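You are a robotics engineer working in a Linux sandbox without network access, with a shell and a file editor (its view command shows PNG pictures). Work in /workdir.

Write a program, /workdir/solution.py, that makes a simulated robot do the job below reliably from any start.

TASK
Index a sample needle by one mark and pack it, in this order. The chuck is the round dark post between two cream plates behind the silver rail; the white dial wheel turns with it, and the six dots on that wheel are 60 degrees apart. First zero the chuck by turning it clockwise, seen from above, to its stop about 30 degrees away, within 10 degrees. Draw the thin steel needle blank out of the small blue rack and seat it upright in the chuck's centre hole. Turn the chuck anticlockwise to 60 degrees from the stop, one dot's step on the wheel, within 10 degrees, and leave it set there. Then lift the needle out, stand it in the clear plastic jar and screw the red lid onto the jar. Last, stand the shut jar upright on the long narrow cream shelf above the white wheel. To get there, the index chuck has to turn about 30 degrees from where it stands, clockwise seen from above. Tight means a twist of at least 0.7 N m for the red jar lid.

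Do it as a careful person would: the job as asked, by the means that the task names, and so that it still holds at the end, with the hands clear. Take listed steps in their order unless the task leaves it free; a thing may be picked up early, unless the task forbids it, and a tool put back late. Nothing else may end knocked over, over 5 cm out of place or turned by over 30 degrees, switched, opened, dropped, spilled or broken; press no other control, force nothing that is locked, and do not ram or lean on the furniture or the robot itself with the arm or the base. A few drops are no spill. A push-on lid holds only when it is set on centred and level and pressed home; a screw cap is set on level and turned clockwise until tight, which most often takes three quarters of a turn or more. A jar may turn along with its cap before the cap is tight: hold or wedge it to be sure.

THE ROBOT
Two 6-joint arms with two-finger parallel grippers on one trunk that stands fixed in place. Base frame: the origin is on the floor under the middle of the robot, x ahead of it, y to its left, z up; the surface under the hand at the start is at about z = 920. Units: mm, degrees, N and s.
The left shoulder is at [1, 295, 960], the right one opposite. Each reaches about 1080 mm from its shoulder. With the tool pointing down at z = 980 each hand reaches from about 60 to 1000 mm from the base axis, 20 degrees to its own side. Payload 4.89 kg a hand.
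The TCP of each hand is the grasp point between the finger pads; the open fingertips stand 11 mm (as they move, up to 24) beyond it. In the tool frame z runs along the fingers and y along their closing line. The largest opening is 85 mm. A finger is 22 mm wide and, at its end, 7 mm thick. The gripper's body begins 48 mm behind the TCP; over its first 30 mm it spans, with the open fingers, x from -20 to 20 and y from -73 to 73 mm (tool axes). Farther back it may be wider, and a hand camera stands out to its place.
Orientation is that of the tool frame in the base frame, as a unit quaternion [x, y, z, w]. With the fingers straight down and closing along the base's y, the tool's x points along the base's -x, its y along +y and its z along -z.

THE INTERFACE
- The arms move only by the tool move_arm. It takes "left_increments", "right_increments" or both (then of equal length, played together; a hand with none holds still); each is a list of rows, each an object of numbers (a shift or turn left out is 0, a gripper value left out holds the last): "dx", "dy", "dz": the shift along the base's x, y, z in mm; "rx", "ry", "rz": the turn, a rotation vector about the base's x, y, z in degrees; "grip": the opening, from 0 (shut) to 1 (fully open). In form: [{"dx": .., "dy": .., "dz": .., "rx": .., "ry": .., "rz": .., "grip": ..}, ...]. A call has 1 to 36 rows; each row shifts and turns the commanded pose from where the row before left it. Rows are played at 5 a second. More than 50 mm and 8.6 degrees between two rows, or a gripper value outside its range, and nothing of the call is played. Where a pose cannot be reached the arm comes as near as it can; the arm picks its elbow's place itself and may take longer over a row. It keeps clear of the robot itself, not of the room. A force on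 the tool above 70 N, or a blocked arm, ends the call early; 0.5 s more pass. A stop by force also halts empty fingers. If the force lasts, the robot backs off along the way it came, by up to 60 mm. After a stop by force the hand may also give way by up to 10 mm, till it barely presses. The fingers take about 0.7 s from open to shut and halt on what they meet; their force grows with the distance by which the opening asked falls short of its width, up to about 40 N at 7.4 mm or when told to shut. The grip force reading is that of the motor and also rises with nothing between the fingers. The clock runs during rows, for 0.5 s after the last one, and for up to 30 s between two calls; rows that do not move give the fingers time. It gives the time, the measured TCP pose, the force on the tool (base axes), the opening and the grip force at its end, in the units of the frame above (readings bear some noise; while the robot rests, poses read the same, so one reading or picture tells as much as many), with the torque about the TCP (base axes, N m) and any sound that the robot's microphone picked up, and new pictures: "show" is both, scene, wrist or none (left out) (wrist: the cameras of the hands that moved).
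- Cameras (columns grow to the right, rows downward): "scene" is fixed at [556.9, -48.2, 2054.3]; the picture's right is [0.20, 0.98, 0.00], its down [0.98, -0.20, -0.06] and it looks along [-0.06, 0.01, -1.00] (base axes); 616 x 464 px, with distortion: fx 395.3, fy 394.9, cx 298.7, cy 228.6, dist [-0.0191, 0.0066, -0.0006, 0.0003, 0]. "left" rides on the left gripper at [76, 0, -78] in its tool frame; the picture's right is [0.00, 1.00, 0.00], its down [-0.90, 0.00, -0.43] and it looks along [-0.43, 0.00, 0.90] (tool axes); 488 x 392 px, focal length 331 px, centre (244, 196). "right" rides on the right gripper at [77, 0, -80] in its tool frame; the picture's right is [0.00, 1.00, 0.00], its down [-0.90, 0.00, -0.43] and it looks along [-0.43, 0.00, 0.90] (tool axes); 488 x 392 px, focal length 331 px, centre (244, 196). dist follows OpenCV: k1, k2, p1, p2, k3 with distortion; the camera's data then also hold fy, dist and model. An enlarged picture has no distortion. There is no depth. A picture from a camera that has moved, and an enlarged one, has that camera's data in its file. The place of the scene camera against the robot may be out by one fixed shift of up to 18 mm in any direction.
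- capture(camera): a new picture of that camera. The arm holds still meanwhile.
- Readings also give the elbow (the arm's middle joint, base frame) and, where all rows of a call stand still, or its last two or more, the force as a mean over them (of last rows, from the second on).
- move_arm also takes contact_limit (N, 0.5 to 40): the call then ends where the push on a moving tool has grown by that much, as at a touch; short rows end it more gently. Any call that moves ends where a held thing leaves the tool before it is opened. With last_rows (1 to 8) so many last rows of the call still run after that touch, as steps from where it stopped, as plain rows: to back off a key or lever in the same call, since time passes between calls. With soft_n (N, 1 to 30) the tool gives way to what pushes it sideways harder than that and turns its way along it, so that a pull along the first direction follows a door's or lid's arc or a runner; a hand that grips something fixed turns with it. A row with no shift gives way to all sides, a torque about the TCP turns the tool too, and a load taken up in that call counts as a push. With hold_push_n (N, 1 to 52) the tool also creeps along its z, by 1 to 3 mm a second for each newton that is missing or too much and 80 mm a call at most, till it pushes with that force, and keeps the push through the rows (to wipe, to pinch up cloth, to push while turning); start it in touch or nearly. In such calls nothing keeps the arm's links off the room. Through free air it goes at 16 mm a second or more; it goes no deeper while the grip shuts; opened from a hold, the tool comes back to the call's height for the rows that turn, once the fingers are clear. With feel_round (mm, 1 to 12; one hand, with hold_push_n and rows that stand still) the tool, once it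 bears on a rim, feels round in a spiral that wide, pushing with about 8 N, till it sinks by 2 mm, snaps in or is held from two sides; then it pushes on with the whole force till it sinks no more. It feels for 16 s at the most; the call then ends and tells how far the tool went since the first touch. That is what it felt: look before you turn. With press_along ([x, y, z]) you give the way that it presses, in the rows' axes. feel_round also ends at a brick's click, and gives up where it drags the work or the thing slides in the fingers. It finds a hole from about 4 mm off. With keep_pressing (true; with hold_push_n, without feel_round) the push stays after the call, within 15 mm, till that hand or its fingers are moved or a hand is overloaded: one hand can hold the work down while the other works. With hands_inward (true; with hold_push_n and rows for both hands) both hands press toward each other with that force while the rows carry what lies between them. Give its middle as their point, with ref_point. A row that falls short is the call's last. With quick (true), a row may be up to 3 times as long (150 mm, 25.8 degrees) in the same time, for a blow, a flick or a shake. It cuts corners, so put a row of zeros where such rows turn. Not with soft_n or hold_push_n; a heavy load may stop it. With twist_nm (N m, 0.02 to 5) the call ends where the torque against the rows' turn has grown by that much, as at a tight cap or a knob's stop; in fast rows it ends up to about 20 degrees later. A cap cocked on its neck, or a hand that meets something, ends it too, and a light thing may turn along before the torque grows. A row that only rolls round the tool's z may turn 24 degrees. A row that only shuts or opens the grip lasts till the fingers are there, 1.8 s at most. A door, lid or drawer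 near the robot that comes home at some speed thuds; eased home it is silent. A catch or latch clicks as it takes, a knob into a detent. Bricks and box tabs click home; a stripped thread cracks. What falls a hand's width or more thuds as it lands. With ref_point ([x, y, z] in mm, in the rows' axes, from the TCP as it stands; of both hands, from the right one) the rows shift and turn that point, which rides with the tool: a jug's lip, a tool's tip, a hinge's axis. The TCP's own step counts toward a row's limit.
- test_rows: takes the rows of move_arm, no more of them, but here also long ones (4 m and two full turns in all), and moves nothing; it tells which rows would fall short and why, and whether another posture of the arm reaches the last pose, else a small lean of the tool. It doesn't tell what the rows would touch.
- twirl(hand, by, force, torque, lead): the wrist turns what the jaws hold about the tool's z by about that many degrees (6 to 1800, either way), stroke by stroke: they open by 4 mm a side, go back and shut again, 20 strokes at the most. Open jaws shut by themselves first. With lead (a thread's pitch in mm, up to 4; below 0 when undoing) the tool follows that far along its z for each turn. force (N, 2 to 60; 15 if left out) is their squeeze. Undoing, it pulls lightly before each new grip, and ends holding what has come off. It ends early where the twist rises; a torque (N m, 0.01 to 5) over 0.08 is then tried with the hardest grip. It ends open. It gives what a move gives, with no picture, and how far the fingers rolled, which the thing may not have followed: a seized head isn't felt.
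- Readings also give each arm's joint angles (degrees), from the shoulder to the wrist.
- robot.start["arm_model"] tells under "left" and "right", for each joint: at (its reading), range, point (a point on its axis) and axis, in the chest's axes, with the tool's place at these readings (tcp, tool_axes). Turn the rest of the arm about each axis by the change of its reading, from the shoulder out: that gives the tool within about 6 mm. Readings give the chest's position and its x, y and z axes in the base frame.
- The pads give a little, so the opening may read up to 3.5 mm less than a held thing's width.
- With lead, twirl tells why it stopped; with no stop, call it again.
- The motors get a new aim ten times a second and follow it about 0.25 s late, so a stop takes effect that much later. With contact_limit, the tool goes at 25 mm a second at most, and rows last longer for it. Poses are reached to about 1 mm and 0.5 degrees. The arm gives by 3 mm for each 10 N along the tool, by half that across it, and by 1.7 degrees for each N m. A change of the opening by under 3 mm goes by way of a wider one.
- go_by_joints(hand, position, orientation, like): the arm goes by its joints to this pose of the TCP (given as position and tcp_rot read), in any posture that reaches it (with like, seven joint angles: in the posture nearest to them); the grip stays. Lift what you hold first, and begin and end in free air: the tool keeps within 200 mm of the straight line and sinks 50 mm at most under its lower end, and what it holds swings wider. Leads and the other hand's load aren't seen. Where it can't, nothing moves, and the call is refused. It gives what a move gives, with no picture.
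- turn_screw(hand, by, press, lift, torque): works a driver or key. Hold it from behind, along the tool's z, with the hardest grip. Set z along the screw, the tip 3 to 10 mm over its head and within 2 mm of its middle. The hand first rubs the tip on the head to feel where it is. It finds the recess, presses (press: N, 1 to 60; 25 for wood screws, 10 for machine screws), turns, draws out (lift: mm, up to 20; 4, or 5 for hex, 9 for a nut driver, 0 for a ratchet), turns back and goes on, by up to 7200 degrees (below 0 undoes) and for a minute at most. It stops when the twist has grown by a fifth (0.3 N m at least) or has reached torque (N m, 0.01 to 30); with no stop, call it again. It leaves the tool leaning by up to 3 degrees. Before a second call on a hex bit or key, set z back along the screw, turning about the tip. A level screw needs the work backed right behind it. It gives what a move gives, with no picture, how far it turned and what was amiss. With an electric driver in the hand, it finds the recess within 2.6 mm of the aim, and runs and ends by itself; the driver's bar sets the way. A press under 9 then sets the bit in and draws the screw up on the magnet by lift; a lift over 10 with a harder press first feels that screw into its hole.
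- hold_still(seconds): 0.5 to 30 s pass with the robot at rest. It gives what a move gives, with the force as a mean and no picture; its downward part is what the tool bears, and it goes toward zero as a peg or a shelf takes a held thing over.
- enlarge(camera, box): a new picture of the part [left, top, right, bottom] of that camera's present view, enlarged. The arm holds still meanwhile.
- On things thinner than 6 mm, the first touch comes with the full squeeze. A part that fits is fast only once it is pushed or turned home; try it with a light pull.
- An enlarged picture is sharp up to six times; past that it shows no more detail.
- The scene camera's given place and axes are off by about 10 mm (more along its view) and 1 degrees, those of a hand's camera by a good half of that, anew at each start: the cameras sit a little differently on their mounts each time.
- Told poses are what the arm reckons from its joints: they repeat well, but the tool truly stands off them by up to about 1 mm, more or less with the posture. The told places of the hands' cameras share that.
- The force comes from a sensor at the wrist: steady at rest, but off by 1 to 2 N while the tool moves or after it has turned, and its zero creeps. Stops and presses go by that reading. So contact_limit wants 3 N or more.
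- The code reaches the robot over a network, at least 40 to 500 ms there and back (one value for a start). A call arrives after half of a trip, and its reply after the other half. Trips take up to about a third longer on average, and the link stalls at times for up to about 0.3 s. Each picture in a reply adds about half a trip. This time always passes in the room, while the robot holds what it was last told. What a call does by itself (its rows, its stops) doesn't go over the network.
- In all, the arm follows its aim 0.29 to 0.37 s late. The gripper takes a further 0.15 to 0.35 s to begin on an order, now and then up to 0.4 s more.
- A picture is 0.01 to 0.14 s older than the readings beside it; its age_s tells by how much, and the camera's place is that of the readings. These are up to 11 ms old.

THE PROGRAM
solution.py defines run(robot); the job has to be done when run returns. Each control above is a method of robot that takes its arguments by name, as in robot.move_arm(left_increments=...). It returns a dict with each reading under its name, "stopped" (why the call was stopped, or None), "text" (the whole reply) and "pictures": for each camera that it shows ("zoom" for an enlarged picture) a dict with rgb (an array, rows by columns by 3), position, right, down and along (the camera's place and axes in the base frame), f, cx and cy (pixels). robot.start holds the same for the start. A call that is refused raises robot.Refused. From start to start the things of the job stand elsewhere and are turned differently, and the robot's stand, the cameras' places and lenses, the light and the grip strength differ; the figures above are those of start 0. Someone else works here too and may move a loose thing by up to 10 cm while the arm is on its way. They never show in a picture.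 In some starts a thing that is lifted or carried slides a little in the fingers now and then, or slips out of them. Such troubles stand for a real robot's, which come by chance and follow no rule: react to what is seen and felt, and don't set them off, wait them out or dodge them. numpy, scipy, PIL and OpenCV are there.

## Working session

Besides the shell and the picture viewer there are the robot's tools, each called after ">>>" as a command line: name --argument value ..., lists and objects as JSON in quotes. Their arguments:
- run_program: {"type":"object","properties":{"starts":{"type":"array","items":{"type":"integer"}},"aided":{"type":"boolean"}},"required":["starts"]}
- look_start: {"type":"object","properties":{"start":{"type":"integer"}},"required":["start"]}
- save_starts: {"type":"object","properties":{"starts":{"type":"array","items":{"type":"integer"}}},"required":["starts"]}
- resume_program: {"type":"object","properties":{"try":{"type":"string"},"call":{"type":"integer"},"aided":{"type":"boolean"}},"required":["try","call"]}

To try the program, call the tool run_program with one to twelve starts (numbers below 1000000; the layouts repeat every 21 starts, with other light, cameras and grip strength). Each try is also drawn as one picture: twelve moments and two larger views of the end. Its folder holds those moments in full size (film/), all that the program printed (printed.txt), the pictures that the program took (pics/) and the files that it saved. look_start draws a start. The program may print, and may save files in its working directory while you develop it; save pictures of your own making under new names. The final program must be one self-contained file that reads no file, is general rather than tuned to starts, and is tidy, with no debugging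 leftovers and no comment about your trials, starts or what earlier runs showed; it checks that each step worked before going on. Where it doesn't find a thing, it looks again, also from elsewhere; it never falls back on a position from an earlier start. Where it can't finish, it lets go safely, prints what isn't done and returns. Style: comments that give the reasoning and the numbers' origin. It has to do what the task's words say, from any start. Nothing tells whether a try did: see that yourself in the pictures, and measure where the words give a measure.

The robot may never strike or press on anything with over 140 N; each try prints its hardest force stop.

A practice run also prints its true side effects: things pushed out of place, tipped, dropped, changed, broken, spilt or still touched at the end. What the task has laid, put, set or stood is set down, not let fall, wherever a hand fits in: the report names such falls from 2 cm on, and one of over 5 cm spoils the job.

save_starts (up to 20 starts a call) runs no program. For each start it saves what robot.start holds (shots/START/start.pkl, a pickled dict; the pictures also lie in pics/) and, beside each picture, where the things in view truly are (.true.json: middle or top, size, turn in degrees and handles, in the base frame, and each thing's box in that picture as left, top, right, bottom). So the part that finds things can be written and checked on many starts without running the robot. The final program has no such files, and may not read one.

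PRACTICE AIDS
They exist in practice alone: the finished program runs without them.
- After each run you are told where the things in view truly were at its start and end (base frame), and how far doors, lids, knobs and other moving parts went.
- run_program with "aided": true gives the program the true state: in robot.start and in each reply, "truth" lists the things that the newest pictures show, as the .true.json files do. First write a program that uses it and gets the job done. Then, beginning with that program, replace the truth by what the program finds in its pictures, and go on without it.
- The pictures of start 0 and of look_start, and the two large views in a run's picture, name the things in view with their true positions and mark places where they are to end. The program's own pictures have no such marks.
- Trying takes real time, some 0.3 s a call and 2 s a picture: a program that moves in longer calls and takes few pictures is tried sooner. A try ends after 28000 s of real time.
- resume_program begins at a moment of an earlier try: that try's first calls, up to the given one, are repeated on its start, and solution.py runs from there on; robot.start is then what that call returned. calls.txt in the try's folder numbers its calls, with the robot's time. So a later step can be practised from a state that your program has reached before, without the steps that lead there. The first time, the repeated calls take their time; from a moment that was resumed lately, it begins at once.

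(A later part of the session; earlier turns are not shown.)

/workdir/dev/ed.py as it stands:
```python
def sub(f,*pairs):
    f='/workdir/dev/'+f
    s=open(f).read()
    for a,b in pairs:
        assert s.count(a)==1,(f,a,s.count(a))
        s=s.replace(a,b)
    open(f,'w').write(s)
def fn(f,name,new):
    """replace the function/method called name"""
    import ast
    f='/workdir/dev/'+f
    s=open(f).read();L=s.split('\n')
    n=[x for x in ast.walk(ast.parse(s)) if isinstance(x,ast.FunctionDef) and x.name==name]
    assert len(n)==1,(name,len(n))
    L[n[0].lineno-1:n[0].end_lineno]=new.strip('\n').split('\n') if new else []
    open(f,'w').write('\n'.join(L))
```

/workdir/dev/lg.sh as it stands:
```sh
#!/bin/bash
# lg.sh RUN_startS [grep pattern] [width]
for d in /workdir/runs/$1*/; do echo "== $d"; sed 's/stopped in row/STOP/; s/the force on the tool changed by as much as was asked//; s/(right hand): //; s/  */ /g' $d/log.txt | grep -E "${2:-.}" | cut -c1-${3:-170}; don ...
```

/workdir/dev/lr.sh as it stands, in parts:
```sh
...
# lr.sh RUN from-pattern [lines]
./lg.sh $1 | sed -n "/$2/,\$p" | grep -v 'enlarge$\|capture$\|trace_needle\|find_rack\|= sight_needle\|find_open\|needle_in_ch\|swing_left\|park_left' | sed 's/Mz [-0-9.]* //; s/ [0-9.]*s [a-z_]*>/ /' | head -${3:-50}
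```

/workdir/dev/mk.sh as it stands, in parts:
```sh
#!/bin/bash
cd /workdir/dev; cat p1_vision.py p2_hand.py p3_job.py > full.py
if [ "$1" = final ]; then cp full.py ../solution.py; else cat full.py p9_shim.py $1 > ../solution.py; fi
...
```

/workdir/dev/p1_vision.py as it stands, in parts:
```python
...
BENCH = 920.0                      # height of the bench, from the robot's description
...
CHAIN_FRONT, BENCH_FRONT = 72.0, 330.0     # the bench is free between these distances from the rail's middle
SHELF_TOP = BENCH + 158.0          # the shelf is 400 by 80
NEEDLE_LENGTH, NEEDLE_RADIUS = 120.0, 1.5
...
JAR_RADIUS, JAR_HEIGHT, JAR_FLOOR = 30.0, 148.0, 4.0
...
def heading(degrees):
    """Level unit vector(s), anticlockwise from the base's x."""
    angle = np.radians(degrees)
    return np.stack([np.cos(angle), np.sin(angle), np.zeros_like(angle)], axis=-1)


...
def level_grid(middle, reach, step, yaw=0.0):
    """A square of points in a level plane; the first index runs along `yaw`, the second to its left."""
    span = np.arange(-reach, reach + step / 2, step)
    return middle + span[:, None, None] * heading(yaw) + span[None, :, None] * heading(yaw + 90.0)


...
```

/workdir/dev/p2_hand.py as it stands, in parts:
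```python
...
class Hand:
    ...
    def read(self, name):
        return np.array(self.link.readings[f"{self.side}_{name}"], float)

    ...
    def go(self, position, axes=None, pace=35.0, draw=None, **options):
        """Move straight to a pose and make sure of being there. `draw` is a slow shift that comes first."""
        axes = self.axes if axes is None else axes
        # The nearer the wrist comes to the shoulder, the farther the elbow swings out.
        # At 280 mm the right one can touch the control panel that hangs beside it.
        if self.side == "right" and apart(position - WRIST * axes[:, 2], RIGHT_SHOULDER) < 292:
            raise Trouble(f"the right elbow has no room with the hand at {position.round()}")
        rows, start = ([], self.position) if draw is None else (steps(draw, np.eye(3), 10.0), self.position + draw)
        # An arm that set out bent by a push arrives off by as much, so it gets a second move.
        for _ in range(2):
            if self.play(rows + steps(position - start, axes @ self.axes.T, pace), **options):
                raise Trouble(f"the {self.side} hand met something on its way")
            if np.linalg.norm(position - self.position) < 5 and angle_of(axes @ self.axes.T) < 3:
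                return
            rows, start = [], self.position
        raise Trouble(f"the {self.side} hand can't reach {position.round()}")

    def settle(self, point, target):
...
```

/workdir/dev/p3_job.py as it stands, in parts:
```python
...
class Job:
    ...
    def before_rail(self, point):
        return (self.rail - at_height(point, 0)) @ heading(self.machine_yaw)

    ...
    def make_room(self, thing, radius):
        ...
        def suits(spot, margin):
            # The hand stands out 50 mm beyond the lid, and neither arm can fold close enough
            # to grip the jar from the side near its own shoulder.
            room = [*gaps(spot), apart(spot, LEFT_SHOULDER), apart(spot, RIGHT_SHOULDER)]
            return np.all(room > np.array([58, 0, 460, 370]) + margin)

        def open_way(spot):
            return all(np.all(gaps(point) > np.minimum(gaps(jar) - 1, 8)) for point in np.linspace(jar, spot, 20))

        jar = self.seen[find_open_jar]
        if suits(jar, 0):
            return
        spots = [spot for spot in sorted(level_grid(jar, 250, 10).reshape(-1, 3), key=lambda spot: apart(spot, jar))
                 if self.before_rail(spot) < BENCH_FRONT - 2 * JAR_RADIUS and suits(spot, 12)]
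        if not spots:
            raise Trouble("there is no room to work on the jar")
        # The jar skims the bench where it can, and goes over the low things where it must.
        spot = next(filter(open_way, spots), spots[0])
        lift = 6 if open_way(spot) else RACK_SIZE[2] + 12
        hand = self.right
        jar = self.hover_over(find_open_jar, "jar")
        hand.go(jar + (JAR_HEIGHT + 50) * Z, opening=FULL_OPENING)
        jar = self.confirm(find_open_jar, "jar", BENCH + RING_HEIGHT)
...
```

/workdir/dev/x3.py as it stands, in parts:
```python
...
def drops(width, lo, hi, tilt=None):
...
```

>>> run_program --starts '[1,2,5,6,7,8]' --aided true

```text
start 1: the program ran to its end; ended at 312 s after 165 calls; force stops 0; side effects: none; picture: runs/045_start1/film.png
truly, at the start (base frame, mm): index chuck middle [685.0, -133.0, 1006.0], turned to 30.0 degrees (shut 0.0, open 240.0); needle blank middle [366.0, 202.0, 986.0], turned -90.0 degrees; index chuck bore top [685.0, -133.0, 1000.0], turned -60.0 degrees; needle jar middle [486.0, -3.0, 994.0], turned -132.0 degrees; narrow feed shelf top [800.0, 10.0, 1078.0], turned -90.0 degrees; blue needle rack middle [400.0, 204.0, 942.0], turned 0.0 degrees; red jar lid middle [380.0, -150.0, 927.0], turned -90.0 degrees; banded card pack middle [402.0, 345.0, 957.0], turned -90.0 degrees; card holder middle [400.0, 345.0, 950.0], turned -90.0 degrees; needle pallet middle [711.0, -322.0, 1196.0], turned -90.0 degrees; needle pallet middle [710.0, -321.0, 1176.0], turned -91.0 degrees; needle pallet middle [711.0, -323.0, 1155.0], turned -90.0 degrees; needle pallet middle [710.0, -322.0, 1135.0], turned -90.0 degrees; needle pallet middle [711.0, -321.0, 1114.0], turned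 -91.0 degrees; white index wheel middle [654.0, 68.0, 975.0], turned to 30.0 degrees (shut 0.0, open 240.0); needle pallet middle [710.0, -323.0, 1094.0], turned -90.0 degrees
truly, at the end (base frame, mm): index chuck middle [685.0, -133.0, 1006.0], turned to 30.0 degrees (shut 0.0, open 240.0); needle blank middle [366.0, 202.0, 986.0], turned -90.0 degrees; index chuck bore top [685.0, -133.0, 1000.0], turned -60.0 degrees; needle jar middle [799.0, 22.0, 1152.0], turned -88.0 degrees; narrow feed shelf top [800.0, 10.0, 1078.0], turned -90.0 degrees; banded card pack middle [402.0, 345.0, 957.0], turned -90.0 degrees; card holder middle [400.0, 345.0, 950.0], turned -90.0 degrees; blue needle rack middle [400.0, 204.0, 942.0], turned 0.0 degrees; red jar lid middle [799.0, 22.0, 1222.0], turned -145.0 degrees; white index wheel middle [654.0, 68.0, 975.0], turned to 30.0 degrees (shut 0.0, open 240.0)
truly, parts that move: index chuck turns from 0 (shut) to 240 (open) degrees: 30 at the start, 30 to 30 on the way, 30 at the end; white index wheel turns from 0 (shut) to 240 (open) degrees: 30 at the start, 30 to 30 on the way, 30 at the end

start 2: the program ran to its end; ended at 297 s after 138 calls; force stops 0; side effects: none; picture: runs/045_start2/film.png
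truly, at the start (base frame, mm): index chuck middle [685.0, -133.0, 1006.0], turned to 30.0 degrees (shut 0.0, open 240.0); needle blank middle [366.0, 109.0, 986.0], turned -90.0 degrees; index chuck bore top [685.0, -133.0, 1000.0], turned -60.0 degrees; needle jar middle [328.0, -66.0, 994.0], turned -31.0 degrees; narrow feed shelf top [800.0, 10.0, 1078.0], turned -90.0 degrees; blue needle rack middle [400.0, 111.0, 942.0], turned 0.0 degrees; needle pallet middle [711.0, -322.0, 1196.0], turned -90.0 degrees; needle pallet middle [710.0, -321.0, 1176.0], turned -91.0 degrees; needle pallet middle [711.0, -323.0, 1155.0], turned -90.0 degrees; banded card pack middle [402.0, 345.0, 957.0], turned -90.0 degrees; needle pallet middle [710.0, -322.0, 1135.0], turned -90.0 degrees; white index wheel middle [654.0, 68.0, 975.0], turned to 30.0 degrees (shut 0.0, open 240.0); card holder middle [400.0, 345.0, 950.0], turned -90.0 degrees; needle pallet middle [711.0, -321.0, 1114.0], turned -91.0 degrees; red jar lid middle [380.0, -150.0, 927.0], turned -90.0 degrees; needle pallet middle [710.0, -323.0, 1094.0], turned -90.0 degrees
truly, at the end (base frame, mm): index chuck middle [685.0, -133.0, 1006.0], turned to 30.0 degrees (shut 0.0, open 240.0); needle blank middle [366.0, 109.0, 986.0], turned -90.0 degrees; index chuck bore top [685.0, -133.0, 1000.0], turned -60.0 degrees; needle jar middle [798.0, -33.0, 1152.0], turned -5.0 degrees; blue needle rack middle [400.0, 111.0, 942.0], turned 0.0 degrees; banded card pack middle [402.0, 345.0, 957.0], turned -90.0 degrees; card holder middle [400.0, 345.0, 950.0], turned -90.0 degrees; red jar lid middle [798.0, -33.0, 1222.0], turned -127.0 degrees; white index wheel middle [654.0, 68.0, 975.0], turned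 to 30.0 degrees (shut 0.0, open 240.0)
truly, parts that move: index chuck turns from 0 (shut) to 240 (open) degrees: 30 at the start, 30 to 30 on the way, 30 at the end; white index wheel turns from 0 (shut) to 240 (open) degrees: 30 at the start, 30 to 30 on the way, 30 at the end

start 5: the program ran to its end; ended at 217 s after 129 calls; force stops 0; side effects: none; picture: runs/045_start5/film.png
truly, at the start (base frame, mm): index chuck middle [685.0, -183.0, 1006.0], turned to 30.0 degrees (shut 0.0, open 240.0); needle blank middle [366.0, 140.0, 986.0], turned -90.0 degrees; index chuck bore top [685.0, -183.0, 1000.0], turned -60.0 degrees; needle jar middle [460.0, -161.0, 994.0], turned -113.0 degrees; narrow feed shelf top [800.0, -40.0, 1078.0], turned -90.0 degrees; needle pallet middle [711.0, -372.0, 1196.0], turned -90.0 degrees; needle pallet middle [710.0, -372.0, 1135.0], turned -90.0 degrees; needle pallet middle [711.0, -371.0, 1114.0], turned -91.0 degrees; needle pallet middle [710.0, -373.0, 1094.0], turned -90.0 degrees; needle pallet middle [711.0, -372.0, 1073.0], turned -90.0 degrees; needle pallet middle [710.0, -371.0, 1053.0], turned -91.0 degrees; blue needle rack middle [400.0, 142.0, 942.0], turned 0.0 degrees; needle pallet middle [711.0, -373.0, 1033.0], turned -90.0 degrees; red jar lid middle [380.0, -200.0, 927.0], turned -90.0 degrees; needle pallet middle [710.0, -372.0, 1012.0], turned -90.0 degrees; needle pallet middle [711.0, -371.0, 992.0], turned -91.0 degrees
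truly, at the end (base frame, mm): index chuck middle [685.0, -183.0, 1006.0], turned to 30.0 degrees (shut 0.0, open 240.0); needle blank middle [366.0, 140.0, 986.0], turned -90.0 degrees; index chuck bore top [685.0, -183.0, 1000.0], turned -60.0 degrees; needle jar middle [799.0, -28.0, 1152.0], turned -71.0 degrees; blue needle rack middle [400.0, 142.0, 942.0], turned 0.0 degrees; banded card pack middle [402.0, 295.0, 957.0], turned -90.0 degrees; red jar lid middle [799.0, -28.0, 1222.0], turned -130.0 degrees; white index wheel middle [654.0, 18.0, 975.0], turned to 30.0 degrees (shut 0.0, open 240.0); card holder middle [400.0, 295.0, 950.0], turned -90.0 degrees
truly, parts that move: index chuck turns from 0 (shut) to 240 (open) degrees: 30 at the start, 30 to 30 on the way, 30 at the end; white index wheel turns from 0 (shut) to 240 (open) degrees: 30 at the start, 30 to 30 on the way, 30 at the end

start 6: the program ran to its end; ended at 252 s after 130 calls; force stops 0; side effects: none; picture: runs/045_start6/film.png
truly, at the start (base frame, mm): index chuck middle [685.0, -133.0, 1006.0], turned to 30.0 degrees (shut 0.0, open 240.0); needle blank middle [366.0, 205.0, 986.0], turned -90.0 degrees; index chuck bore top [685.0, -133.0, 1000.0], turned -60.0 degrees; needle jar middle [487.0, -7.0, 994.0], turned 88.0 degrees; narrow feed shelf top [800.0, 10.0, 1078.0], turned -90.0 degrees; blue needle rack middle [400.0, 207.0, 942.0], turned 0.0 degrees; banded card pack middle [402.0, 345.0, 957.0], turned -90.0 degrees; white index wheel middle [654.0, 68.0, 975.0], turned to 30.0 degrees (shut 0.0, open 240.0); red jar lid middle [380.0, -150.0, 927.0], turned -90.0 degrees; needle pallet middle [711.0, -322.0, 1196.0], turned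 -90.0 degrees; card holder middle [400.0, 345.0, 950.0], turned -90.0 degrees; needle pallet middle [710.0, -321.0, 1176.0], turned -90.0 degrees; needle pallet middle [711.0, -323.0, 1155.0], turned -89.0 degrees
truly, at the end (base frame, mm): index chuck middle [685.0, -133.0, 1006.0], turned to 30.0 degrees (shut 0.0, open 240.0); needle blank middle [366.0, 205.0, 986.0], turned -90.0 degrees; index chuck bore top [685.0, -133.0, 1000.0], turned -60.0 degrees; needle jar middle [800.0, 25.0, 1152.0], turned 126.0 degrees; narrow feed shelf top [800.0, 10.0, 1078.0], turned -90.0 degrees; banded card pack middle [402.0, 345.0, 957.0], turned -90.0 degrees; card holder middle [400.0, 345.0, 950.0], turned -90.0 degrees; blue needle rack middle [400.0, 207.0, 942.0], turned 0.0 degrees; red jar lid middle [800.0, 25.0, 1222.0], turned 175.0 degrees; white index wheel middle [654.0, 68.0, 975.0], turned to 30.0 degrees (shut 0.0, open 240.0)
truly, parts that move: index chuck turns from 0 (shut) to 240 (open) degrees: 30 at the start, 30 to 30 on the way, 30 at the end; white index wheel turns from 0 (shut) to 240 (open) degrees: 30 at the start, 30 to 30 on the way, 30 at the end

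start 7: the program ran to its end; ended at 249 s after 124 calls; force stops 0; side effects: none; picture: runs/045_start7/film.png
truly, at the start (base frame, mm): index chuck middle [685.0, -133.0, 1006.0], turned to 30.0 degrees (shut 0.0, open 240.0); needle blank middle [366.0, 125.0, 986.0], turned -90.0 degrees; index chuck bore top [685.0, -133.0, 1000.0], turned -60.0 degrees; needle jar middle [488.0, -180.0, 994.0], turned -124.0 degrees; narrow feed shelf top [800.0, 10.0, 1078.0], turned -90.0 degrees; blue needle rack middle [400.0, 127.0, 942.0], turned 0.0 degrees; red jar lid middle [380.0, -150.0, 927.0], turned -90.0 degrees; banded card pack middle [402.0, 345.0, 957.0], turned -90.0 degrees; white index wheel middle [654.0, 68.0, 975.0], turned to 30.0 degrees (shut 0.0, open 240.0); needle pallet middle [711.0, -322.0, 1196.0], turned -90.0 degrees; card holder middle [400.0, 345.0, 950.0], turned -90.0 degrees; needle pallet middle [710.0, -321.0, 1176.0], turned -91.0 degrees; needle pallet middle [711.0, -323.0, 1155.0], turned -90.0 degrees; needle pallet middle [710.0, -322.0, 1135.0], turned -90.0 degrees
truly, at the end (base frame, mm): index chuck middle [685.0, -133.0, 1006.0], turned to 30.0 degrees (shut 0.0, open 240.0); needle blank middle [366.0, 125.0, 986.0], turned -90.0 degrees; index chuck bore top [685.0, -133.0, 1000.0], turned -60.0 degrees; needle jar middle [799.0, 24.0, 1152.0], turned -56.0 degrees; narrow feed shelf top [800.0, 10.0, 1078.0], turned -90.0 degrees; blue needle rack middle [400.0, 127.0, 942.0], turned 0.0 degrees; banded card pack middle [402.0, 345.0, 957.0], turned -90.0 degrees; card holder middle [400.0, 345.0, 950.0], turned -90.0 degrees; red jar lid middle [799.0, 24.0, 1222.0], turned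 -107.0 degrees; white index wheel middle [654.0, 68.0, 975.0], turned to 30.0 degrees (shut 0.0, open 240.0)
truly, parts that move: index chuck turns from 0 (shut) to 240 (open) degrees: 30 at the start, 30 to 30 on the way, 30 at the end; white index wheel turns from 0 (shut) to 240 (open) degrees: 30 at the start, 30 to 30 on the way, 30 at the end

start 8: the program ran to its end; ended at 153 s after 94 calls; force stops 1, the hardest at 77 N; side effects: none; picture: runs/045_start8/film.png
truly, at the start (base frame, mm): index chuck middle [685.0, -133.0, 1006.0], turned to 30.0 degrees (shut 0.0, open 240.0); needle blank middle [401.0, 148.0, 986.0], turned -90.0 degrees; index chuck bore top [685.0, -133.0, 1000.0], turned -60.0 degrees; needle jar middle [460.0, 18.0, 994.0], turned 148.0 degrees; narrow feed shelf top [800.0, 10.0, 1078.0], turned -90.0 degrees; blue needle rack middle [435.0, 150.0, 942.0], turned 0.0 degrees; white index wheel middle [654.0, 68.0, 975.0], turned to 30.0 degrees (shut 0.0, open 240.0); banded card pack middle [402.0, 345.0, 957.0], turned -90.0 degrees; red jar lid middle [380.0, -150.0, 927.0], turned -90.0 degrees; needle pallet middle [711.0, -322.0, 1196.0], turned -90.0 degrees; card holder middle [400.0, 345.0, 950.0], turned -90.0 degrees; needle pallet middle [710.0, -321.0, 1176.0], turned -91.0 degrees; needle pallet middle [711.0, -323.0, 1155.0], turned -90.0 degrees; needle pallet middle [710.0, -322.0, 1135.0], turned -90.0 degrees
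truly, at the end (base frame, mm): index chuck middle [685.0, -133.0, 1006.0], turned to 30.0 degrees (shut 0.0, open 240.0); needle blank middle [389.0, 147.0, 986.0], turned -80.0 degrees; needle jar middle [460.0, 18.0, 994.0], turned 148.0 degrees; narrow feed shelf top [800.0, 10.0, 1078.0], turned -90.0 degrees; red jar lid middle [479.0, -36.0, 927.0], turned 89.0 degrees; needle pallet middle [711.0, -322.0, 1196.0], turned -90.0 degrees; needle pallet middle [710.0, -321.0, 1176.0], turned -91.0 degrees; needle pallet middle [711.0, -323.0, 1155.0], turned -90.0 degrees; needle pallet middle [710.0, -322.0, 1135.0], turned -90.0 degrees; white index wheel middle [654.0, 68.0, 975.0], turned to 30.0 degrees (shut 0.0, open 240.0); needle pallet middle [711.0, -321.0, 1114.0], turned -91.0 degrees; blue needle rack middle [422.0, 150.0, 942.0], turned 0.0 degrees; needle pallet middle [710.0, -323.0, 1094.0], turned -90.0 degrees; needle pallet middle [711.0, -322.0, 1073.0], turned -90.0 degrees; needle pallet middle [710.0, -321.0, 1053.0], turned -91.0 degrees; banded card pack middle [402.0, 345.0, 957.0], turned -90.0 degrees
truly, parts that move: index chuck turns from 0 (shut) to 240 (open) degrees: 30 at the start, 30 to 30 on the way, 30 at the end; white index wheel turns from 0 (shut) to 240 (open) degrees: 30 at the start, 30 to 30 on the way, 30 at the end
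Stopped: the left hand can't reach [ 407.   62. 1025.]. Not done: setting the lid on the jar; screwing the lid down; tightening the lid; standing the jar on the shelf
```

```bash
cd /workdir/dev && ./lg.sh 045 'TROUBLE|lid_is_hollow [TF]|= find_lid_on_rim|held thing' 150 | sed 's/F\[.*Mz [-0-9.]* //' | uniq -c; for s in 1 2 5 6 7 8; do ./lg.sh 045_start$s 'TRUE red|slipped' | grep -B1 -A1 slipped | grep TRUE; done;  ./lg.sh 045_start8 . 150 | sed -n '/hold_jar l/,$p' | sed 's/Mz [-0-9.]* //'| head -24
```

```text
      1 == /workdir/runs/045_start1/
      1 !!! TROUBLE the lid does not meet the jar
      1 52 82.3s set_lid_on r [ 496.7 1.2 1145. ] o4.8 j6 -158 STOP 3 the held thing left the tool 
      1 !!! TROUBLE what the right hand held has slipped out
      1  = find_lid_on_rim None
      1  = lid_is_hollow True
      1  = find_lid_on_rim [ 486.7 -68.6 1075.5]
      1 == /workdir/runs/045_start2/
      1 !!! TROUBLE what the right hand held has slipped out
      1  = lid_is_hollow False
      1  = find_lid_on_rim [ 377.2 -6.9 1075.5]
      1 == /workdir/runs/045_start5/
      1 !!! TROUBLE what the right hand held has slipped out
      1  = lid_is_hollow False
      1  = find_lid_on_rim [ 487.7 -124.4 1075.5]
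      1 == /workdir/runs/045_start6/
      1 !!! TROUBLE what the right hand held has slipped out
      1  = lid_is_hollow True
      1  = find_lid_on_rim [ 496.5 -4.6 1075.5]
      1 == /workdir/runs/045_start7/
      1 !!! TROUBLE what the right hand held has slipped out
      1  = lid_is_hollow False
      1  = find_lid_on_rim [ 488.6 -230.5 1075.5]
      1 == /workdir/runs/045_start8/
      1 !!! TROUBLE the left hand can't reach [ 406. 62. 1025.]
      1 !!! TROUBLE the left hand met something on its way
      1 !!! TROUBLE the left hand can't reach [ 406. 62. 1025.]
      1 !!! TROUBLE the left hand can't reach [ 407. 62. 1025.]
      1 !!! TROUBLE the left hand can't reach [ 406. 62. 1025.]
      3 !!! TROUBLE the left hand can't reach [ 407. 62. 1025.]
      1 !!! TROUBLE what the right hand held has slipped out
 TRUE red jar lid [496. 55. 927. 180.] 114.0 
 TRUE red jar lid [496. 57. 927. 180.] 114.0 in tool [-2. -0. 18.4]
 TRUE red jar lid [ 379. -132. 927. 0.] -90.0 in tool [ 0.6 17.3 114.2]
 TRUE red jar lid [ 382. -215. 927. 0.] -90.0 
 TRUE red jar lid [ 477. -121. 1068. 0.] 175.0 in tool [ 2.1 -0.6 8.6]
 TRUE red jar lid [ 381. -107. 927. 180.] 155.0 
 TRUE red jar lid [ 485. -9. 1064. 0.] 136.0 in tool [-24. -0.8 -24.1]
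 TRUE red jar lid [ 374. -150. 927. 0.] -90.0 
 TRUE red jar lid [ 374. -148. 928. 0.] -90.0 in tool [-0.1 0.4 17.1]
 TRUE red jar lid [479. -36. 928. 179.] 89.0 
41 63.5s set_lid_on>hold_jar l [ 390.4 74.6 1170.5] F[ 2. -0.7 -5.5] o85.1 j6 -3 
42 65.4s set_lid_on>hold_jar l [ 407.2 61.6 1040.7] F[ 1.7 0.1 44.9] o85.1 j6 -9 
43 66.5s set_lid_on>hold_jar l [ 412.4 59.4 1048.7] F[-11.2 -1.7 62.7] o85.1 j6 -4 
 TRUE needle blank [403. 146. 985. 8.] -88.0 
!!! TROUBLE the left hand can't reach [ 406. 62. 1025.]
44 68.6s set_lid_on>hold_jar r [ 482. -50.9 1169.6] F[-0.4 -0.5 -0.3] o50.4 j6 28 
45 hold_jar>confirm enlarge
 find_open_jar [460.4 18.4 920. ] 
46 71.4s hold_jar>swing_left l [ 255.3 144.2 1261.9] F[ 2. -1.4 -6.3] o85.1 j6 10 
 TRUE needle blank [401. 147. 986. 5.] -89.0 
47 73.6s set_lid_on>hold_jar l [ 391.7 75.1 1170.3] F[ 2. -0.6 -5.4] o85.1 j6 -2 
48 75.5s set_lid_on>hold_jar l [ 406.5 61.2 1041.8] F[ 2.7 -0.4 46.3] o85.1 j6 -9 
49 76.5s set_lid_on>hold_jar l [ 411.2 60.3 1043.8] F[ 2.4 -1.9 -5. ] o85.1 j6 -8 STOP 2 (left hand): the force on the tool passed its limit a
 TRUE needle blank [402. 151. 986. 4.] -86.0 
!!! TROUBLE the left hand met something on its way
50 78.5s set_lid_on>hold_jar r [ 478.7 -51.5 1170.1] F[ 0.3 -0.8 -0.1] o50.4 j6 27 
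51 hold_jar>confirm enlarge
 find_open_jar [460.4 18.3 920. ] 
52 81.4s hold_jar>swing_left l [ 263.1 141.3 1302.4] F[ 2.2 -1.7 -6.3] o85.1 j6 0 
53 83.6s set_lid_on>hold_jar l [ 391. 74.4 1170.7] F[ 1.6 -0.6 -5.3] o85.1 j6 -2 
54 85.5s set_lid_on>hold_jar l [ 406.7 61.7 1040. ] F[-0.9 -0.9 42.4] o85.1 j6 -9 
55 86.6s set_lid_on>hold_jar l [ 410.8 60.1 1048.8] F[-14.9 0.2 58.8] o85.1 j6 -4 
!!! TROUBLE the left hand can't reach [ 406. 62. 1025.]
56 88.6s set_lid_on>hold_jar r [ 482. -51.3 1169.4] F[ 0.2 -0.2 0. ] o50.4 j6 27 
```

```bash
cd /workdir/dev && cat > e4.py <<'EOF'
from ed import *
sub('p2_hand.py',
('''        # An arm that set out bent by a push arrives off by as much, so it gets a second move.
''','''        # An arm that set out bent by a push arrives off by as much. If nothing bears on it, it gets a second move.
'''),
('''                return
            rows, start = [], self.position
''','''                return
            if np.linalg.norm(self.read("wrist_force")) > 12:
                break
            rows, start = [], self.position
'''))
sub('p1_vision.py',
('''SHELF_TOP = BENCH''','''BENCH_SIDE = 280.0                 # and so far along the rail to each side of the chuck
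SHELF_TOP = BENCH'''))
sub('p3_job.py',
('''                 if self.before_rail(spot) < BENCH_FRONT - 2 * JAR_RADIUS and suits(spot, 12)]''',
'''                 if self.before_rail(spot) < BENCH_FRONT - 2 * JAR_RADIUS
                 and abs((spot - self.rail) @ heading(self.machine_yaw + 90)) < BENCH_SIDE and suits(spot, 12)]'''),
('level_grid(jar, 250, 10)','level_grid(jar, 350, 10)'))
EOF
python3 e4.py && cat xd.py > x3.py && cat >> x3.py <<'EOF'
SKIP=('zero_chuck','seat_needle','index_chuck','stand_needle_in_jar')
drops(60.0, 20, 420)
EOF
./mk.sh x3.py
```

```text
1401 full.py
```

>>> run_program --starts '[1,2,5,6,7,4]' --aided true

```text
start 1: the program ran to its end; ended at 265 s after 149 calls; force stops 0; side effects: none; picture: runs/046_start1/film.png
truly, at the start (base frame, mm): index chuck middle [685.0, -133.0, 1006.0], turned to 30.0 degrees (shut 0.0, open 240.0); needle blank middle [366.0, 202.0, 986.0], turned -90.0 degrees; index chuck bore top [685.0, -133.0, 1000.0], turned -60.0 degrees; needle jar middle [486.0, -3.0, 994.0], turned -132.0 degrees; narrow feed shelf top [800.0, 10.0, 1078.0], turned -90.0 degrees; blue needle rack middle [400.0, 204.0, 942.0], turned 0.0 degrees; red jar lid middle [380.0, -150.0, 927.0], turned -90.0 degrees; banded card pack middle [402.0, 345.0, 957.0], turned -90.0 degrees; card holder middle [400.0, 345.0, 950.0], turned -90.0 degrees; needle pallet middle [711.0, -322.0, 1196.0], turned -90.0 degrees; needle pallet middle [710.0, -321.0, 1176.0], turned -91.0 degrees; needle pallet middle [711.0, -323.0, 1155.0], turned -90.0 degrees; needle pallet middle [710.0, -322.0, 1135.0], turned -90.0 degrees; needle pallet middle [711.0, -321.0, 1114.0], turned -91.0 degrees; white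 index wheel middle [654.0, 68.0, 975.0], turned to 30.0 degrees (shut 0.0, open 240.0); needle pallet middle [710.0, -323.0, 1094.0], turned -90.0 degrees
truly, at the end (base frame, mm): index chuck middle [685.0, -133.0, 1006.0], turned to 30.0 degrees (shut 0.0, open 240.0); needle blank middle [366.0, 202.0, 986.0], turned -90.0 degrees; index chuck bore top [685.0, -133.0, 1000.0], turned -60.0 degrees; needle jar middle [799.0, 23.0, 1152.0], turned -38.0 degrees; narrow feed shelf top [800.0, 10.0, 1078.0], turned -90.0 degrees; banded card pack middle [402.0, 345.0, 957.0], turned -90.0 degrees; card holder middle [400.0, 345.0, 950.0], turned -90.0 degrees; blue needle rack middle [400.0, 204.0, 942.0], turned 0.0 degrees; red jar lid middle [799.0, 23.0, 1222.0], turned -67.0 degrees; white index wheel middle [654.0, 68.0, 975.0], turned to 30.0 degrees (shut 0.0, open 240.0)
truly, parts that move: index chuck turns from 0 (shut) to 240 (open) degrees: 30 at the start, 30 to 30 on the way, 30 at the end; white index wheel turns from 0 (shut) to 240 (open) degrees: 30 at the start, 30 to 30 on the way, 30 at the end

start 2: the program ran to its end; ended at 361 s after 154 calls; force stops 0; side effects: none; picture: runs/046_start2/film.png
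truly, at the start (base frame, mm): index chuck middle [685.0, -133.0, 1006.0], turned to 30.0 degrees (shut 0.0, open 240.0); needle blank middle [366.0, 109.0, 986.0], turned -90.0 degrees; index chuck bore top [685.0, -133.0, 1000.0], turned -60.0 degrees; needle jar middle [328.0, -66.0, 994.0], turned -31.0 degrees; narrow feed shelf top [800.0, 10.0, 1078.0], turned -90.0 degrees; blue needle rack middle [400.0, 111.0, 942.0], turned 0.0 degrees; needle pallet middle [711.0, -322.0, 1196.0], turned -90.0 degrees; needle pallet middle [710.0, -321.0, 1176.0], turned -91.0 degrees; needle pallet middle [711.0, -323.0, 1155.0], turned -90.0 degrees; banded card pack middle [402.0, 345.0, 957.0], turned -90.0 degrees; needle pallet middle [710.0, -322.0, 1135.0], turned -90.0 degrees; white index wheel middle [654.0, 68.0, 975.0], turned to 30.0 degrees (shut 0.0, open 240.0); card holder middle [400.0, 345.0, 950.0], turned -90.0 degrees; needle pallet middle [711.0, -321.0, 1114.0], turned -91.0 degrees; red jar lid middle [380.0, -150.0, 927.0], turned -90.0 degrees; needle pallet middle [710.0, -323.0, 1094.0], turned -90.0 degrees
truly, at the end (base frame, mm): index chuck middle [685.0, -133.0, 1006.0], turned to 30.0 degrees (shut 0.0, open 240.0); needle blank middle [361.0, 113.0, 986.0], turned -89.0 degrees; index chuck bore top [685.0, -133.0, 1000.0], turned -60.0 degrees; needle jar middle [799.0, 21.0, 1152.0], turned -74.0 degrees; blue needle rack middle [400.0, 111.0, 942.0], turned 0.0 degrees; banded card pack middle [402.0, 345.0, 957.0], turned -90.0 degrees; card holder middle [400.0, 345.0, 950.0], turned -90.0 degrees; red jar lid middle [799.0, 21.0, 1222.0], turned 164.0 degrees; white index wheel middle [654.0, 68.0, 975.0], turned to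 30.0 degrees (shut 0.0, open 240.0)
truly, parts that move: index chuck turns from 0 (shut) to 240 (open) degrees: 30 at the start, 30 to 30 on the way, 30 at the end; white index wheel turns from 0 (shut) to 240 (open) degrees: 30 at the start, 30 to 30 on the way, 30 at the end

start 5: the program ran to its end; ended at 286 s after 158 calls; force stops 0; side effects: none; picture: runs/046_start5/film.png
truly, at the start (base frame, mm): index chuck middle [685.0, -183.0, 1006.0], turned to 30.0 degrees (shut 0.0, open 240.0); needle blank middle [366.0, 140.0, 986.0], turned -90.0 degrees; index chuck bore top [685.0, -183.0, 1000.0], turned -60.0 degrees; needle jar middle [460.0, -161.0, 994.0], turned -113.0 degrees; narrow feed shelf top [800.0, -40.0, 1078.0], turned -90.0 degrees; needle pallet middle [711.0, -372.0, 1196.0], turned -90.0 degrees; needle pallet middle [710.0, -372.0, 1135.0], turned -90.0 degrees; needle pallet middle [711.0, -371.0, 1114.0], turned -91.0 degrees; needle pallet middle [710.0, -373.0, 1094.0], turned -90.0 degrees; needle pallet middle [711.0, -372.0, 1073.0], turned -90.0 degrees; needle pallet middle [710.0, -371.0, 1053.0], turned -91.0 degrees; blue needle rack middle [400.0, 142.0, 942.0], turned 0.0 degrees; needle pallet middle [711.0, -373.0, 1033.0], turned -90.0 degrees; red jar lid middle [380.0, -200.0, 927.0], turned -90.0 degrees; needle pallet middle [710.0, -372.0, 1012.0], turned -90.0 degrees; needle pallet middle [711.0, -371.0, 992.0], turned -91.0 degrees
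truly, at the end (base frame, mm): index chuck middle [685.0, -183.0, 1006.0], turned to 30.0 degrees (shut 0.0, open 240.0); needle blank middle [366.0, 140.0, 986.0], turned -90.0 degrees; index chuck bore top [685.0, -183.0, 1000.0], turned -60.0 degrees; needle jar middle [798.0, -28.0, 1152.0], turned -108.0 degrees; blue needle rack middle [400.0, 142.0, 942.0], turned 0.0 degrees; banded card pack middle [402.0, 295.0, 957.0], turned -90.0 degrees; red jar lid middle [798.0, -28.0, 1222.0], turned -168.0 degrees; white index wheel middle [654.0, 18.0, 975.0], turned to 30.0 degrees (shut 0.0, open 240.0); card holder middle [400.0, 295.0, 950.0], turned -90.0 degrees
truly, parts that move: index chuck turns from 0 (shut) to 240 (open) degrees: 30 at the start, 30 to 30 on the way, 30 at the end; white index wheel turns from 0 (shut) to 240 (open) degrees: 30 at the start, 30 to 30 on the way, 30 at the end

start 6: the program ran to its end; ended at 268 s after 142 calls; force stops 0; side effects: none; picture: runs/046_start6/film.png
truly, at the start (base frame, mm): index chuck middle [685.0, -133.0, 1006.0], turned to 30.0 degrees (shut 0.0, open 240.0); needle blank middle [366.0, 205.0, 986.0], turned -90.0 degrees; index chuck bore top [685.0, -133.0, 1000.0], turned -60.0 degrees; needle jar middle [487.0, -7.0, 994.0], turned 88.0 degrees; narrow feed shelf top [800.0, 10.0, 1078.0], turned -90.0 degrees; blue needle rack middle [400.0, 207.0, 942.0], turned 0.0 degrees; banded card pack middle [402.0, 345.0, 957.0], turned -90.0 degrees; white index wheel middle [654.0, 68.0, 975.0], turned to 30.0 degrees (shut 0.0, open 240.0); red jar lid middle [380.0, -150.0, 927.0], turned -90.0 degrees; needle pallet middle [711.0, -322.0, 1196.0], turned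 -90.0 degrees; card holder middle [400.0, 345.0, 950.0], turned -90.0 degrees; needle pallet middle [710.0, -321.0, 1176.0], turned -90.0 degrees; needle pallet middle [711.0, -323.0, 1155.0], turned -89.0 degrees
truly, at the end (base frame, mm): index chuck middle [685.0, -133.0, 1006.0], turned to 30.0 degrees (shut 0.0, open 240.0); needle blank middle [366.0, 205.0, 986.0], turned -90.0 degrees; index chuck bore top [685.0, -133.0, 1000.0], turned -60.0 degrees; needle jar middle [800.0, 26.0, 1152.0], turned 153.0 degrees; banded card pack middle [402.0, 345.0, 957.0], turned -90.0 degrees; card holder middle [400.0, 345.0, 950.0], turned -90.0 degrees; blue needle rack middle [400.0, 207.0, 942.0], turned 0.0 degrees; red jar lid middle [800.0, 26.0, 1222.0], turned -96.0 degrees; white index wheel middle [654.0, 68.0, 975.0], turned to 30.0 degrees (shut 0.0, open 240.0)
truly, parts that move: index chuck turns from 0 (shut) to 240 (open) degrees: 30 at the start, 30 to 30 on the way, 30 at the end; white index wheel turns from 0 (shut) to 240 (open) degrees: 30 at the start, 30 to 30 on the way, 30 at the end

start 7: the program ran to its end; ended at 488 s after 252 calls; force stops 0; side effects: needle jar tipped; picture: runs/046_start7/film.png
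truly, at the start (base frame, mm): index chuck middle [685.0, -133.0, 1006.0], turned to 30.0 degrees (shut 0.0, open 240.0); needle blank middle [366.0, 125.0, 986.0], turned -90.0 degrees; index chuck bore top [685.0, -133.0, 1000.0], turned -60.0 degrees; needle jar middle [488.0, -180.0, 994.0], turned -124.0 degrees; narrow feed shelf top [800.0, 10.0, 1078.0], turned -90.0 degrees; blue needle rack middle [400.0, 127.0, 942.0], turned 0.0 degrees; red jar lid middle [380.0, -150.0, 927.0], turned -90.0 degrees; banded card pack middle [402.0, 345.0, 957.0], turned -90.0 degrees; white index wheel middle [654.0, 68.0, 975.0], turned to 30.0 degrees (shut 0.0, open 240.0); needle pallet middle [711.0, -322.0, 1196.0], turned -90.0 degrees; card holder middle [400.0, 345.0, 950.0], turned -90.0 degrees; needle pallet middle [710.0, -321.0, 1176.0], turned -91.0 degrees; needle pallet middle [711.0, -323.0, 1155.0], turned -90.0 degrees; needle pallet middle [710.0, -322.0, 1135.0], turned -90.0 degrees
truly, at the end (base frame, mm): index chuck middle [685.0, -133.0, 1006.0], turned to 30.0 degrees (shut 0.0, open 240.0); needle blank middle [362.0, 129.0, 986.0], turned -90.0 degrees; index chuck bore top [685.0, -133.0, 1000.0], turned -60.0 degrees; needle jar middle [777.0, -56.0, 949.0], turned 151.0 degrees; narrow feed shelf top [800.0, 10.0, 1078.0], turned -90.0 degrees; white index wheel middle [654.0, 68.0, 975.0], turned to 30.0 degrees (shut 0.0, open 240.0); red jar lid middle [810.0, 6.0, 949.0], turned 151.0 degrees; needle pallet middle [711.0, -322.0, 1196.0], turned -90.0 degrees; needle pallet middle [710.0, -321.0, 1176.0], turned -91.0 degrees; needle pallet middle [711.0, -323.0, 1155.0], turned -90.0 degrees; needle pallet middle [710.0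, -322.0, 1135.0], turned -90.0 degrees; needle pallet middle [711.0, -321.0, 1114.0], turned -91.0 degrees; needle pallet middle [710.0, -323.0, 1094.0], turned -90.0 degrees; needle pallet middle [711.0, -322.0, 1073.0], turned -90.0 degrees; needle pallet middle [710.0, -321.0, 1053.0], turned -91.0 degrees; needle pallet middle [711.0, -323.0, 1033.0], turned -90.0 degrees
truly, parts that move: index chuck turns from 0 (shut) to 240 (open) degrees: 30 at the start, 30 to 30 on the way, 30 at the end; white index wheel turns from 0 (shut) to 240 (open) degrees: 30 at the start, 30 to 30 on the way, 30 at the end
Stopped: the right hand can't reach [ 864.   74. 1230.]. Not done: standing the jar on the shelf

start 4: the program ran to its end; ended at 254 s after 142 calls; force stops 0; side effects: none; picture: runs/046_start4/film.png
truly, at the start (base frame, mm): index chuck middle [685.0, -133.0, 1006.0], turned to 30.0 degrees (shut 0.0, open 240.0); needle blank middle [366.0, 183.0, 986.0], turned -90.0 degrees; index chuck bore top [685.0, -133.0, 1000.0], turned -60.0 degrees; needle jar middle [430.0, -11.0, 994.0], turned -74.0 degrees; narrow feed shelf top [800.0, 10.0, 1078.0], turned -90.0 degrees; blue needle rack middle [400.0, 185.0, 942.0], turned 0.0 degrees; red jar lid middle [380.0, -150.0, 927.0], turned -90.0 degrees; banded card pack middle [402.0, 345.0, 957.0], turned -90.0 degrees; needle pallet middle [711.0, -322.0, 1196.0], turned -90.0 degrees; card holder middle [400.0, 345.0, 950.0], turned -90.0 degrees; white index wheel middle [654.0, 68.0, 975.0], turned to 30.0 degrees (shut 0.0, open 240.0); needle pallet middle [710.0, -321.0, 1176.0], turned -90.0 degrees; needle pallet middle [711.0, -323.0, 1155.0], turned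 -89.0 degrees; needle pallet middle [710.0, -322.0, 1135.0], turned -90.0 degrees; needle pallet middle [711.0, -321.0, 1114.0], turned -91.0 degrees
truly, at the end (base frame, mm): index chuck middle [685.0, -133.0, 1006.0], turned to 30.0 degrees (shut 0.0, open 240.0); needle blank middle [366.0, 183.0, 986.0], turned -90.0 degrees; index chuck bore top [685.0, -133.0, 1000.0], turned -60.0 degrees; needle jar middle [801.0, 23.0, 1152.0], turned -38.0 degrees; banded card pack middle [402.0, 345.0, 957.0], turned -90.0 degrees; blue needle rack middle [400.0, 185.0, 942.0], turned 0.0 degrees; card holder middle [400.0, 345.0, 950.0], turned -90.0 degrees; red jar lid middle [801.0, 23.0, 1222.0], turned -124.0 degrees; white index wheel middle [654.0, 68.0, 975.0], turned to 30.0 degrees (shut 0.0, open 240.0)
truly, parts that move: index chuck turns from 0 (shut) to 240 (open) degrees: 30 at the start, 30 to 30 on the way, 30 at the end; white index wheel turns from 0 (shut) to 240 (open) degrees: 30 at the start, 30 to 30 on the way, 30 at the end
```

```bash
cd /workdir/dev && for s in 1 2 4 5 6 7; do ./lg.sh 046_start$s 'TROUBLE|TRUE needle jar|find_lying|find_shut' 110 | sed -n '/==/p;/slipped/,$p' | grep -v 'in tool' | uniq -c | head -17; done; ./lg.sh 046_start7 . 130 | grep -B6 -m1 slipped
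```

```text
      1 == /workdir/runs/046_start1/
      1 !!! TROUBLE what the right hand held has slipped out
      5  find_shut_jar None 
      1 !!! TROUBLE the thing is not to be seen
      1  find_lying_jar [ 382. 11. -180.] 
      1  find_lying_jar [ 382.3 10.9 -177.5] 
      1  find_lying_jar [ 383.3 11.9 -180. ] [0.6s]
      1  TRUE needle jar [ 442. -46. 1141. 2.] -77.0 
      1  TRUE needle jar [ 441. -46. 1021. 2.] -77.0 
      1  TRUE needle jar [442. -46. 995. 2.] -77.0 
      1  TRUE needle jar [442. -43. 994. 0.] -77.0 
      1  find_shut_jar [440.3 -41.6 920. ] 
      1 == /workdir/runs/046_start2/
      1 !!! TROUBLE what the right hand held has slipped out
      5  find_shut_jar None 
      1 !!! TROUBLE the thing is not to be seen
      1  find_lying_jar [ 370.1 -188.1 -110. ] [0.6s]
      1  find_lying_jar [ 372.1 -184. -110. ] [0.8s]
      1  find_lying_jar [ 374.1 -181.1 -110. ] [0.8s]
      1  TRUE needle jar [ 440. -47. 1144. 0.] -114.0 
      1  TRUE needle jar [ 439. -47. 1024. 0.] -114.0 
      1  TRUE needle jar [440. -47. 994. 0.] -114.0 
      1  find_shut_jar [439. -46.6 920. ] 
      1 == /workdir/runs/046_start4/
      1 !!! TROUBLE what the right hand held has slipped out
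      5  find_shut_jar None 
      1 !!! TROUBLE the thing is not to be seen
      1  find_lying_jar [ 371.9 -79.7 -142.5] 
      1  find_lying_jar [ 373.2 -78.5 -142.5] [0.6s]
      1  find_lying_jar [ 372.6 -76.3 -142.5] [0.6s]
      1  TRUE needle jar [ 442. -45. 1142. 3.] -78.0 
      1  TRUE needle jar [ 442. -45. 1022. 3.] -78.0 
      1  TRUE needle jar [442. -45. 995. 3.] -78.0 
      1  TRUE needle jar [443. -42. 994. 0.] -78.0 
      1  find_shut_jar [443.1 -41.1 920. ] 
      1 == /workdir/runs/046_start5/
      1 !!! TROUBLE what the right hand held has slipped out
      5  find_shut_jar None 
      1 !!! TROUBLE the thing is not to be seen
      1  find_lying_jar [ 417.9 -217.6 -117.5] [0.5s]
      1  find_lying_jar [ 420.6 -210.4 -120. ] [0.6s]
      1  find_lying_jar [ 420.5 -208.1 -120. ] 
      1  TRUE needle jar [ 442. -47. 1143. 2.] -149.0 
      1  TRUE needle jar [ 442. -46. 1024. 2.] -149.0 
      1  TRUE needle jar [442. -47. 995. 2.] -149.0 
      1  TRUE needle jar [443. -44. 994. 0.] -149.0 
      1  find_shut_jar [442.4 -44.7 920. ] 
      1 == /workdir/runs/046_start6/
      1 !!! TROUBLE what the right hand held has slipped out
      5  find_shut_jar None 
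      1 !!! TROUBLE the thing is not to be seen
      1  find_lying_jar [443.7 135.7 55. ] [0.6s]
      1  find_lying_jar [439.9 130. 55. ] [0.5s]
      1  find_lying_jar [444.5 135.4 57.5] 
      1  TRUE needle jar [ 441. -45. 1130. 1.] 113.0 
      1  TRUE needle jar [ 441. -46. 1011. 1.] 113.0 
      1  TRUE needle jar [441. -46. 994. 1.] 113.0 
      1  TRUE needle jar [439. -45. 994. 0.] 113.0 
      1  find_shut_jar [439.4 -45.8 920. ] 
      1 == /workdir/runs/046_start7/
      1 !!! TROUBLE what the right hand held has slipped out
      5  find_shut_jar None 
      1 !!! TROUBLE the thing is not to be seen
      1  find_lying_jar [ 362.8 -156.6 160. ] 
      1  find_lying_jar [ 361. -158.2 162.5] [0.6s]
      1  find_lying_jar [ 360.7 -156.3 162.5] [0.6s]
      1  TRUE needle jar [ 441. -45. 1143. 1.] -62.0 
      1  TRUE needle jar [ 440. -45. 1022. 2.] -62.0 
      1  TRUE needle jar [440. -45. 994. 1.] -62.0 
      1  TRUE needle jar [439. -43. 994. 0.] -62.0 
      1  find_shut_jar [438.9 -41.8 920. ] 
      1  TRUE needle jar [883. -48. 980. 119.] -161.0 
      1  TRUE needle jar [777. -56. 949. 90.] 151.0 
      1 !!! TROUBLE the jar does not stand on the shelf
      5  find_shut_jar None 
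      1 !!! TROUBLE the thing is not to be seen
103 203.6s shelve_jar r [ 477.4 -222.7 1209.6] F[-8.5 1.8 -6.9] Mz 0.82 o59.7 j6 106 
104 205.3s shelve_jar r [ 530.8 -181. 1209.9] F[-8.9 2.2 -5.5] Mz 0.72 o69.6 j6 92 {'heard': 'thud, thud'}
 TRUE needle jar [ 360. -158. 951. 89.] -109.0 
105 208.0s shelve_jar r [ 530.7 -181. 1210. ] F[-8.2 2.3 -5.9] Mz 0.65 o0.0 j6 92 
 TRUE needle jar [ 363. -158. 950. 90.] -108.0 
106 209.9s shelve_jar>release r [ 530.7 -181. 1209.9] F[-8. 2.1 -6.2] Mz 0.65 o7.9 j6 92 
!!! TROUBLE what the right hand held has slipped out
```

```bash
cd /workdir/dev && ./lg.sh 046_start7 . 150 | grep -B22 -m1 'does not stand'; ./lg.sh 04[56] 'find_shelf|find_rail' 90 | grep -v == | paste - - - | head -12
```

```text
149 311.6s shelve_jar>take_shut_jar r [ 400.1 -9.3 1150.1] F[-0.5 0.4 -1.1] Mz -0.02 o85.1 j6 96 
150 313.4s shelve_jar>take_shut_jar r [ 401.6 -9.7 1078.8] F[ 0. 0.9 -0.7] Mz -0.08 o85.1 j6 96 
151 take_shut_jar>sees_lid_over capture
 = sees_lid_over True
152 315.9s shelve_jar>take_shut_jar r [ 439. -41.9 1029.9] F[ 0. 0.7 -1. ] Mz -0.08 o85.1 j6 88 
153 318.0s take_shut_jar>grip r [ 438.8 -41.9 1030.2] F[-0.4 0.6 -1.1] Mz -0.04 o58.7 j6 88 
154 320.9s shelve_jar r [ 438.9 -42.2 1210.1] F[-0.4 1.1 -1.5] Mz -0.09 o58.1 j6 89 
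 TRUE needle jar [ 440. -42. 1151. 1.] -55.0 in tool [41.2 1. 42.4]
 TRUE red jar lid [ 438. -43. 1221. 1.] -105.0 in tool [-7.6 -1.2 -7.8]
155 324.2s shelve_jar r [ 797.5 23.5 1210.9] F[ 1. -0.7 3.2] Mz 0.02 o58.1 j6 20 
 TRUE needle jar [ 786. 24. 1155. 17.] -15.0 in tool [47.7 0.9 31.2]
 TRUE red jar lid [ 806. 23. 1222. 17.] -66.0 in tool [-13.9 -0.6 -1.8]
156 325.6s shelve_jar>feel r [ 797.9 23.6 1210.8] F[ 0.7 -0.6 0. ] Mz 0.03 o58.1 j6 20 STOP 3 
157 327.7s leave_shelf>release r [ 797.7 23.8 1210.8] F[ 0.6 -0.2 -0.6] Mz 0.01 o84.8 j6 20 {'heard': 'thud'}
 TRUE needle jar [883. -48. 980. 119.] -161.0 
 TRUE red jar lid [886. 13. 946. 119.] -94.0 
158 330.0s shelve_jar>leave_shelf r [ 719.2 24.6 1288. ] F[ 1. 0.3 -0.7] Mz -0.06 o84.8 j6 22 
 TRUE needle jar [777. -56. 949. 90.] 151.0 
 TRUE red jar lid [810. 6. 949. 90.] 151.0 
159 leave_shelf>sees_lid_over capture
 = sees_lid_over False
160 333.8s shelve_jar>leave_shelf r [ 370.5 -0.6 1310.2] F[-0.4 0.3 -0.7] Mz -0.01 o84.8 j6 39 
!!! TROUBLE the jar does not stand on the shelf
 find_shelf ([ 794.7 19.8 1078. ] 0.00) [0.5s]	 find_shelf ([ 796.2 23.7 1078. ] 0.00) [0.6s]	 find_rail [ 598.6 -131.3 965. ] 
 find_shelf ([ 811. 26.3 1078. ] 0.00) [0.6s]	 find_shelf ([ 797.7 -32.6 1078. ] 0.00) [0.6s]	 find_rail [ 596.7 -133. 965. ] 
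 find_shelf ([ 810.4 -14. 1078. ] 0.00) [0.6s]	 find_shelf ([ 798.3 -29.5 1078. ] 0.00) [0.6s]	 find_rail [ 598. -184.4 965. ] 
 find_shelf ([ 804.9 24.8 1078. ] 0.00) [0.5s]	 find_shelf ([ 799.5 24.1 1078. ] 0.00) [0.6s]	 find_rail [ 596.3 -133.6 965. ] 
 find_shelf ([ 809.3 36.7 1078. ] -1.00) [0.5s]	 find_shelf ([ 798.5 24. 1078. ] 0.00) [0.5s]	 find_rail [ 597.7 -132.1 965. ] 
 find_shelf ([ 795.1 -30.1 1078. ] -1.00) [0.5s]	 find_shelf ([ 799.6 22.3 1078. ] 0.00) [0.5s]	 find_rail [ 597.6 -132.6 965. ] 
 find_shelf ([ 794.7 19.8 1078. ] 0.00) 	 find_shelf ([ 796.6 23.7 1078. ] 0.00) 	 find_rail [ 597.6 -131.2 965. ] 
 find_shelf ([ 809.8 26.9 1078. ] 0.00) 	 find_shelf ([ 798.2 22.1 1078. ] 0.00) 	 find_rail [ 596.9 -133. 965. ] 
 find_shelf ([ 815.7 44.3 1078. ] 0.00) 	 find_shelf ([ 799.7 23. 1078. ] 0.00) 	 find_rail [ 596.4 -132.8 965. ] 
 find_shelf ([ 810.7 -15.8 1078. ] 0.00) 	 find_shelf ([ 799. -29.2 1078. ] 0.00) 	 find_rail [ 598. -184.5 965. ] 
 find_shelf ([ 807.3 25. 1078. ] -1.00) 	 find_shelf ([ 800.1 24.2 1078. ] 0.00) 	 find_rail [ 595.4 -133.8 965. ] 
 find_shelf ([ 808.9 36.7 1078. ] -1.00) 	 find_shelf ([ 797.9 24. 1078. ] 0.00) 	 find_rail [ 596.6 -132. 965. ] 
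```

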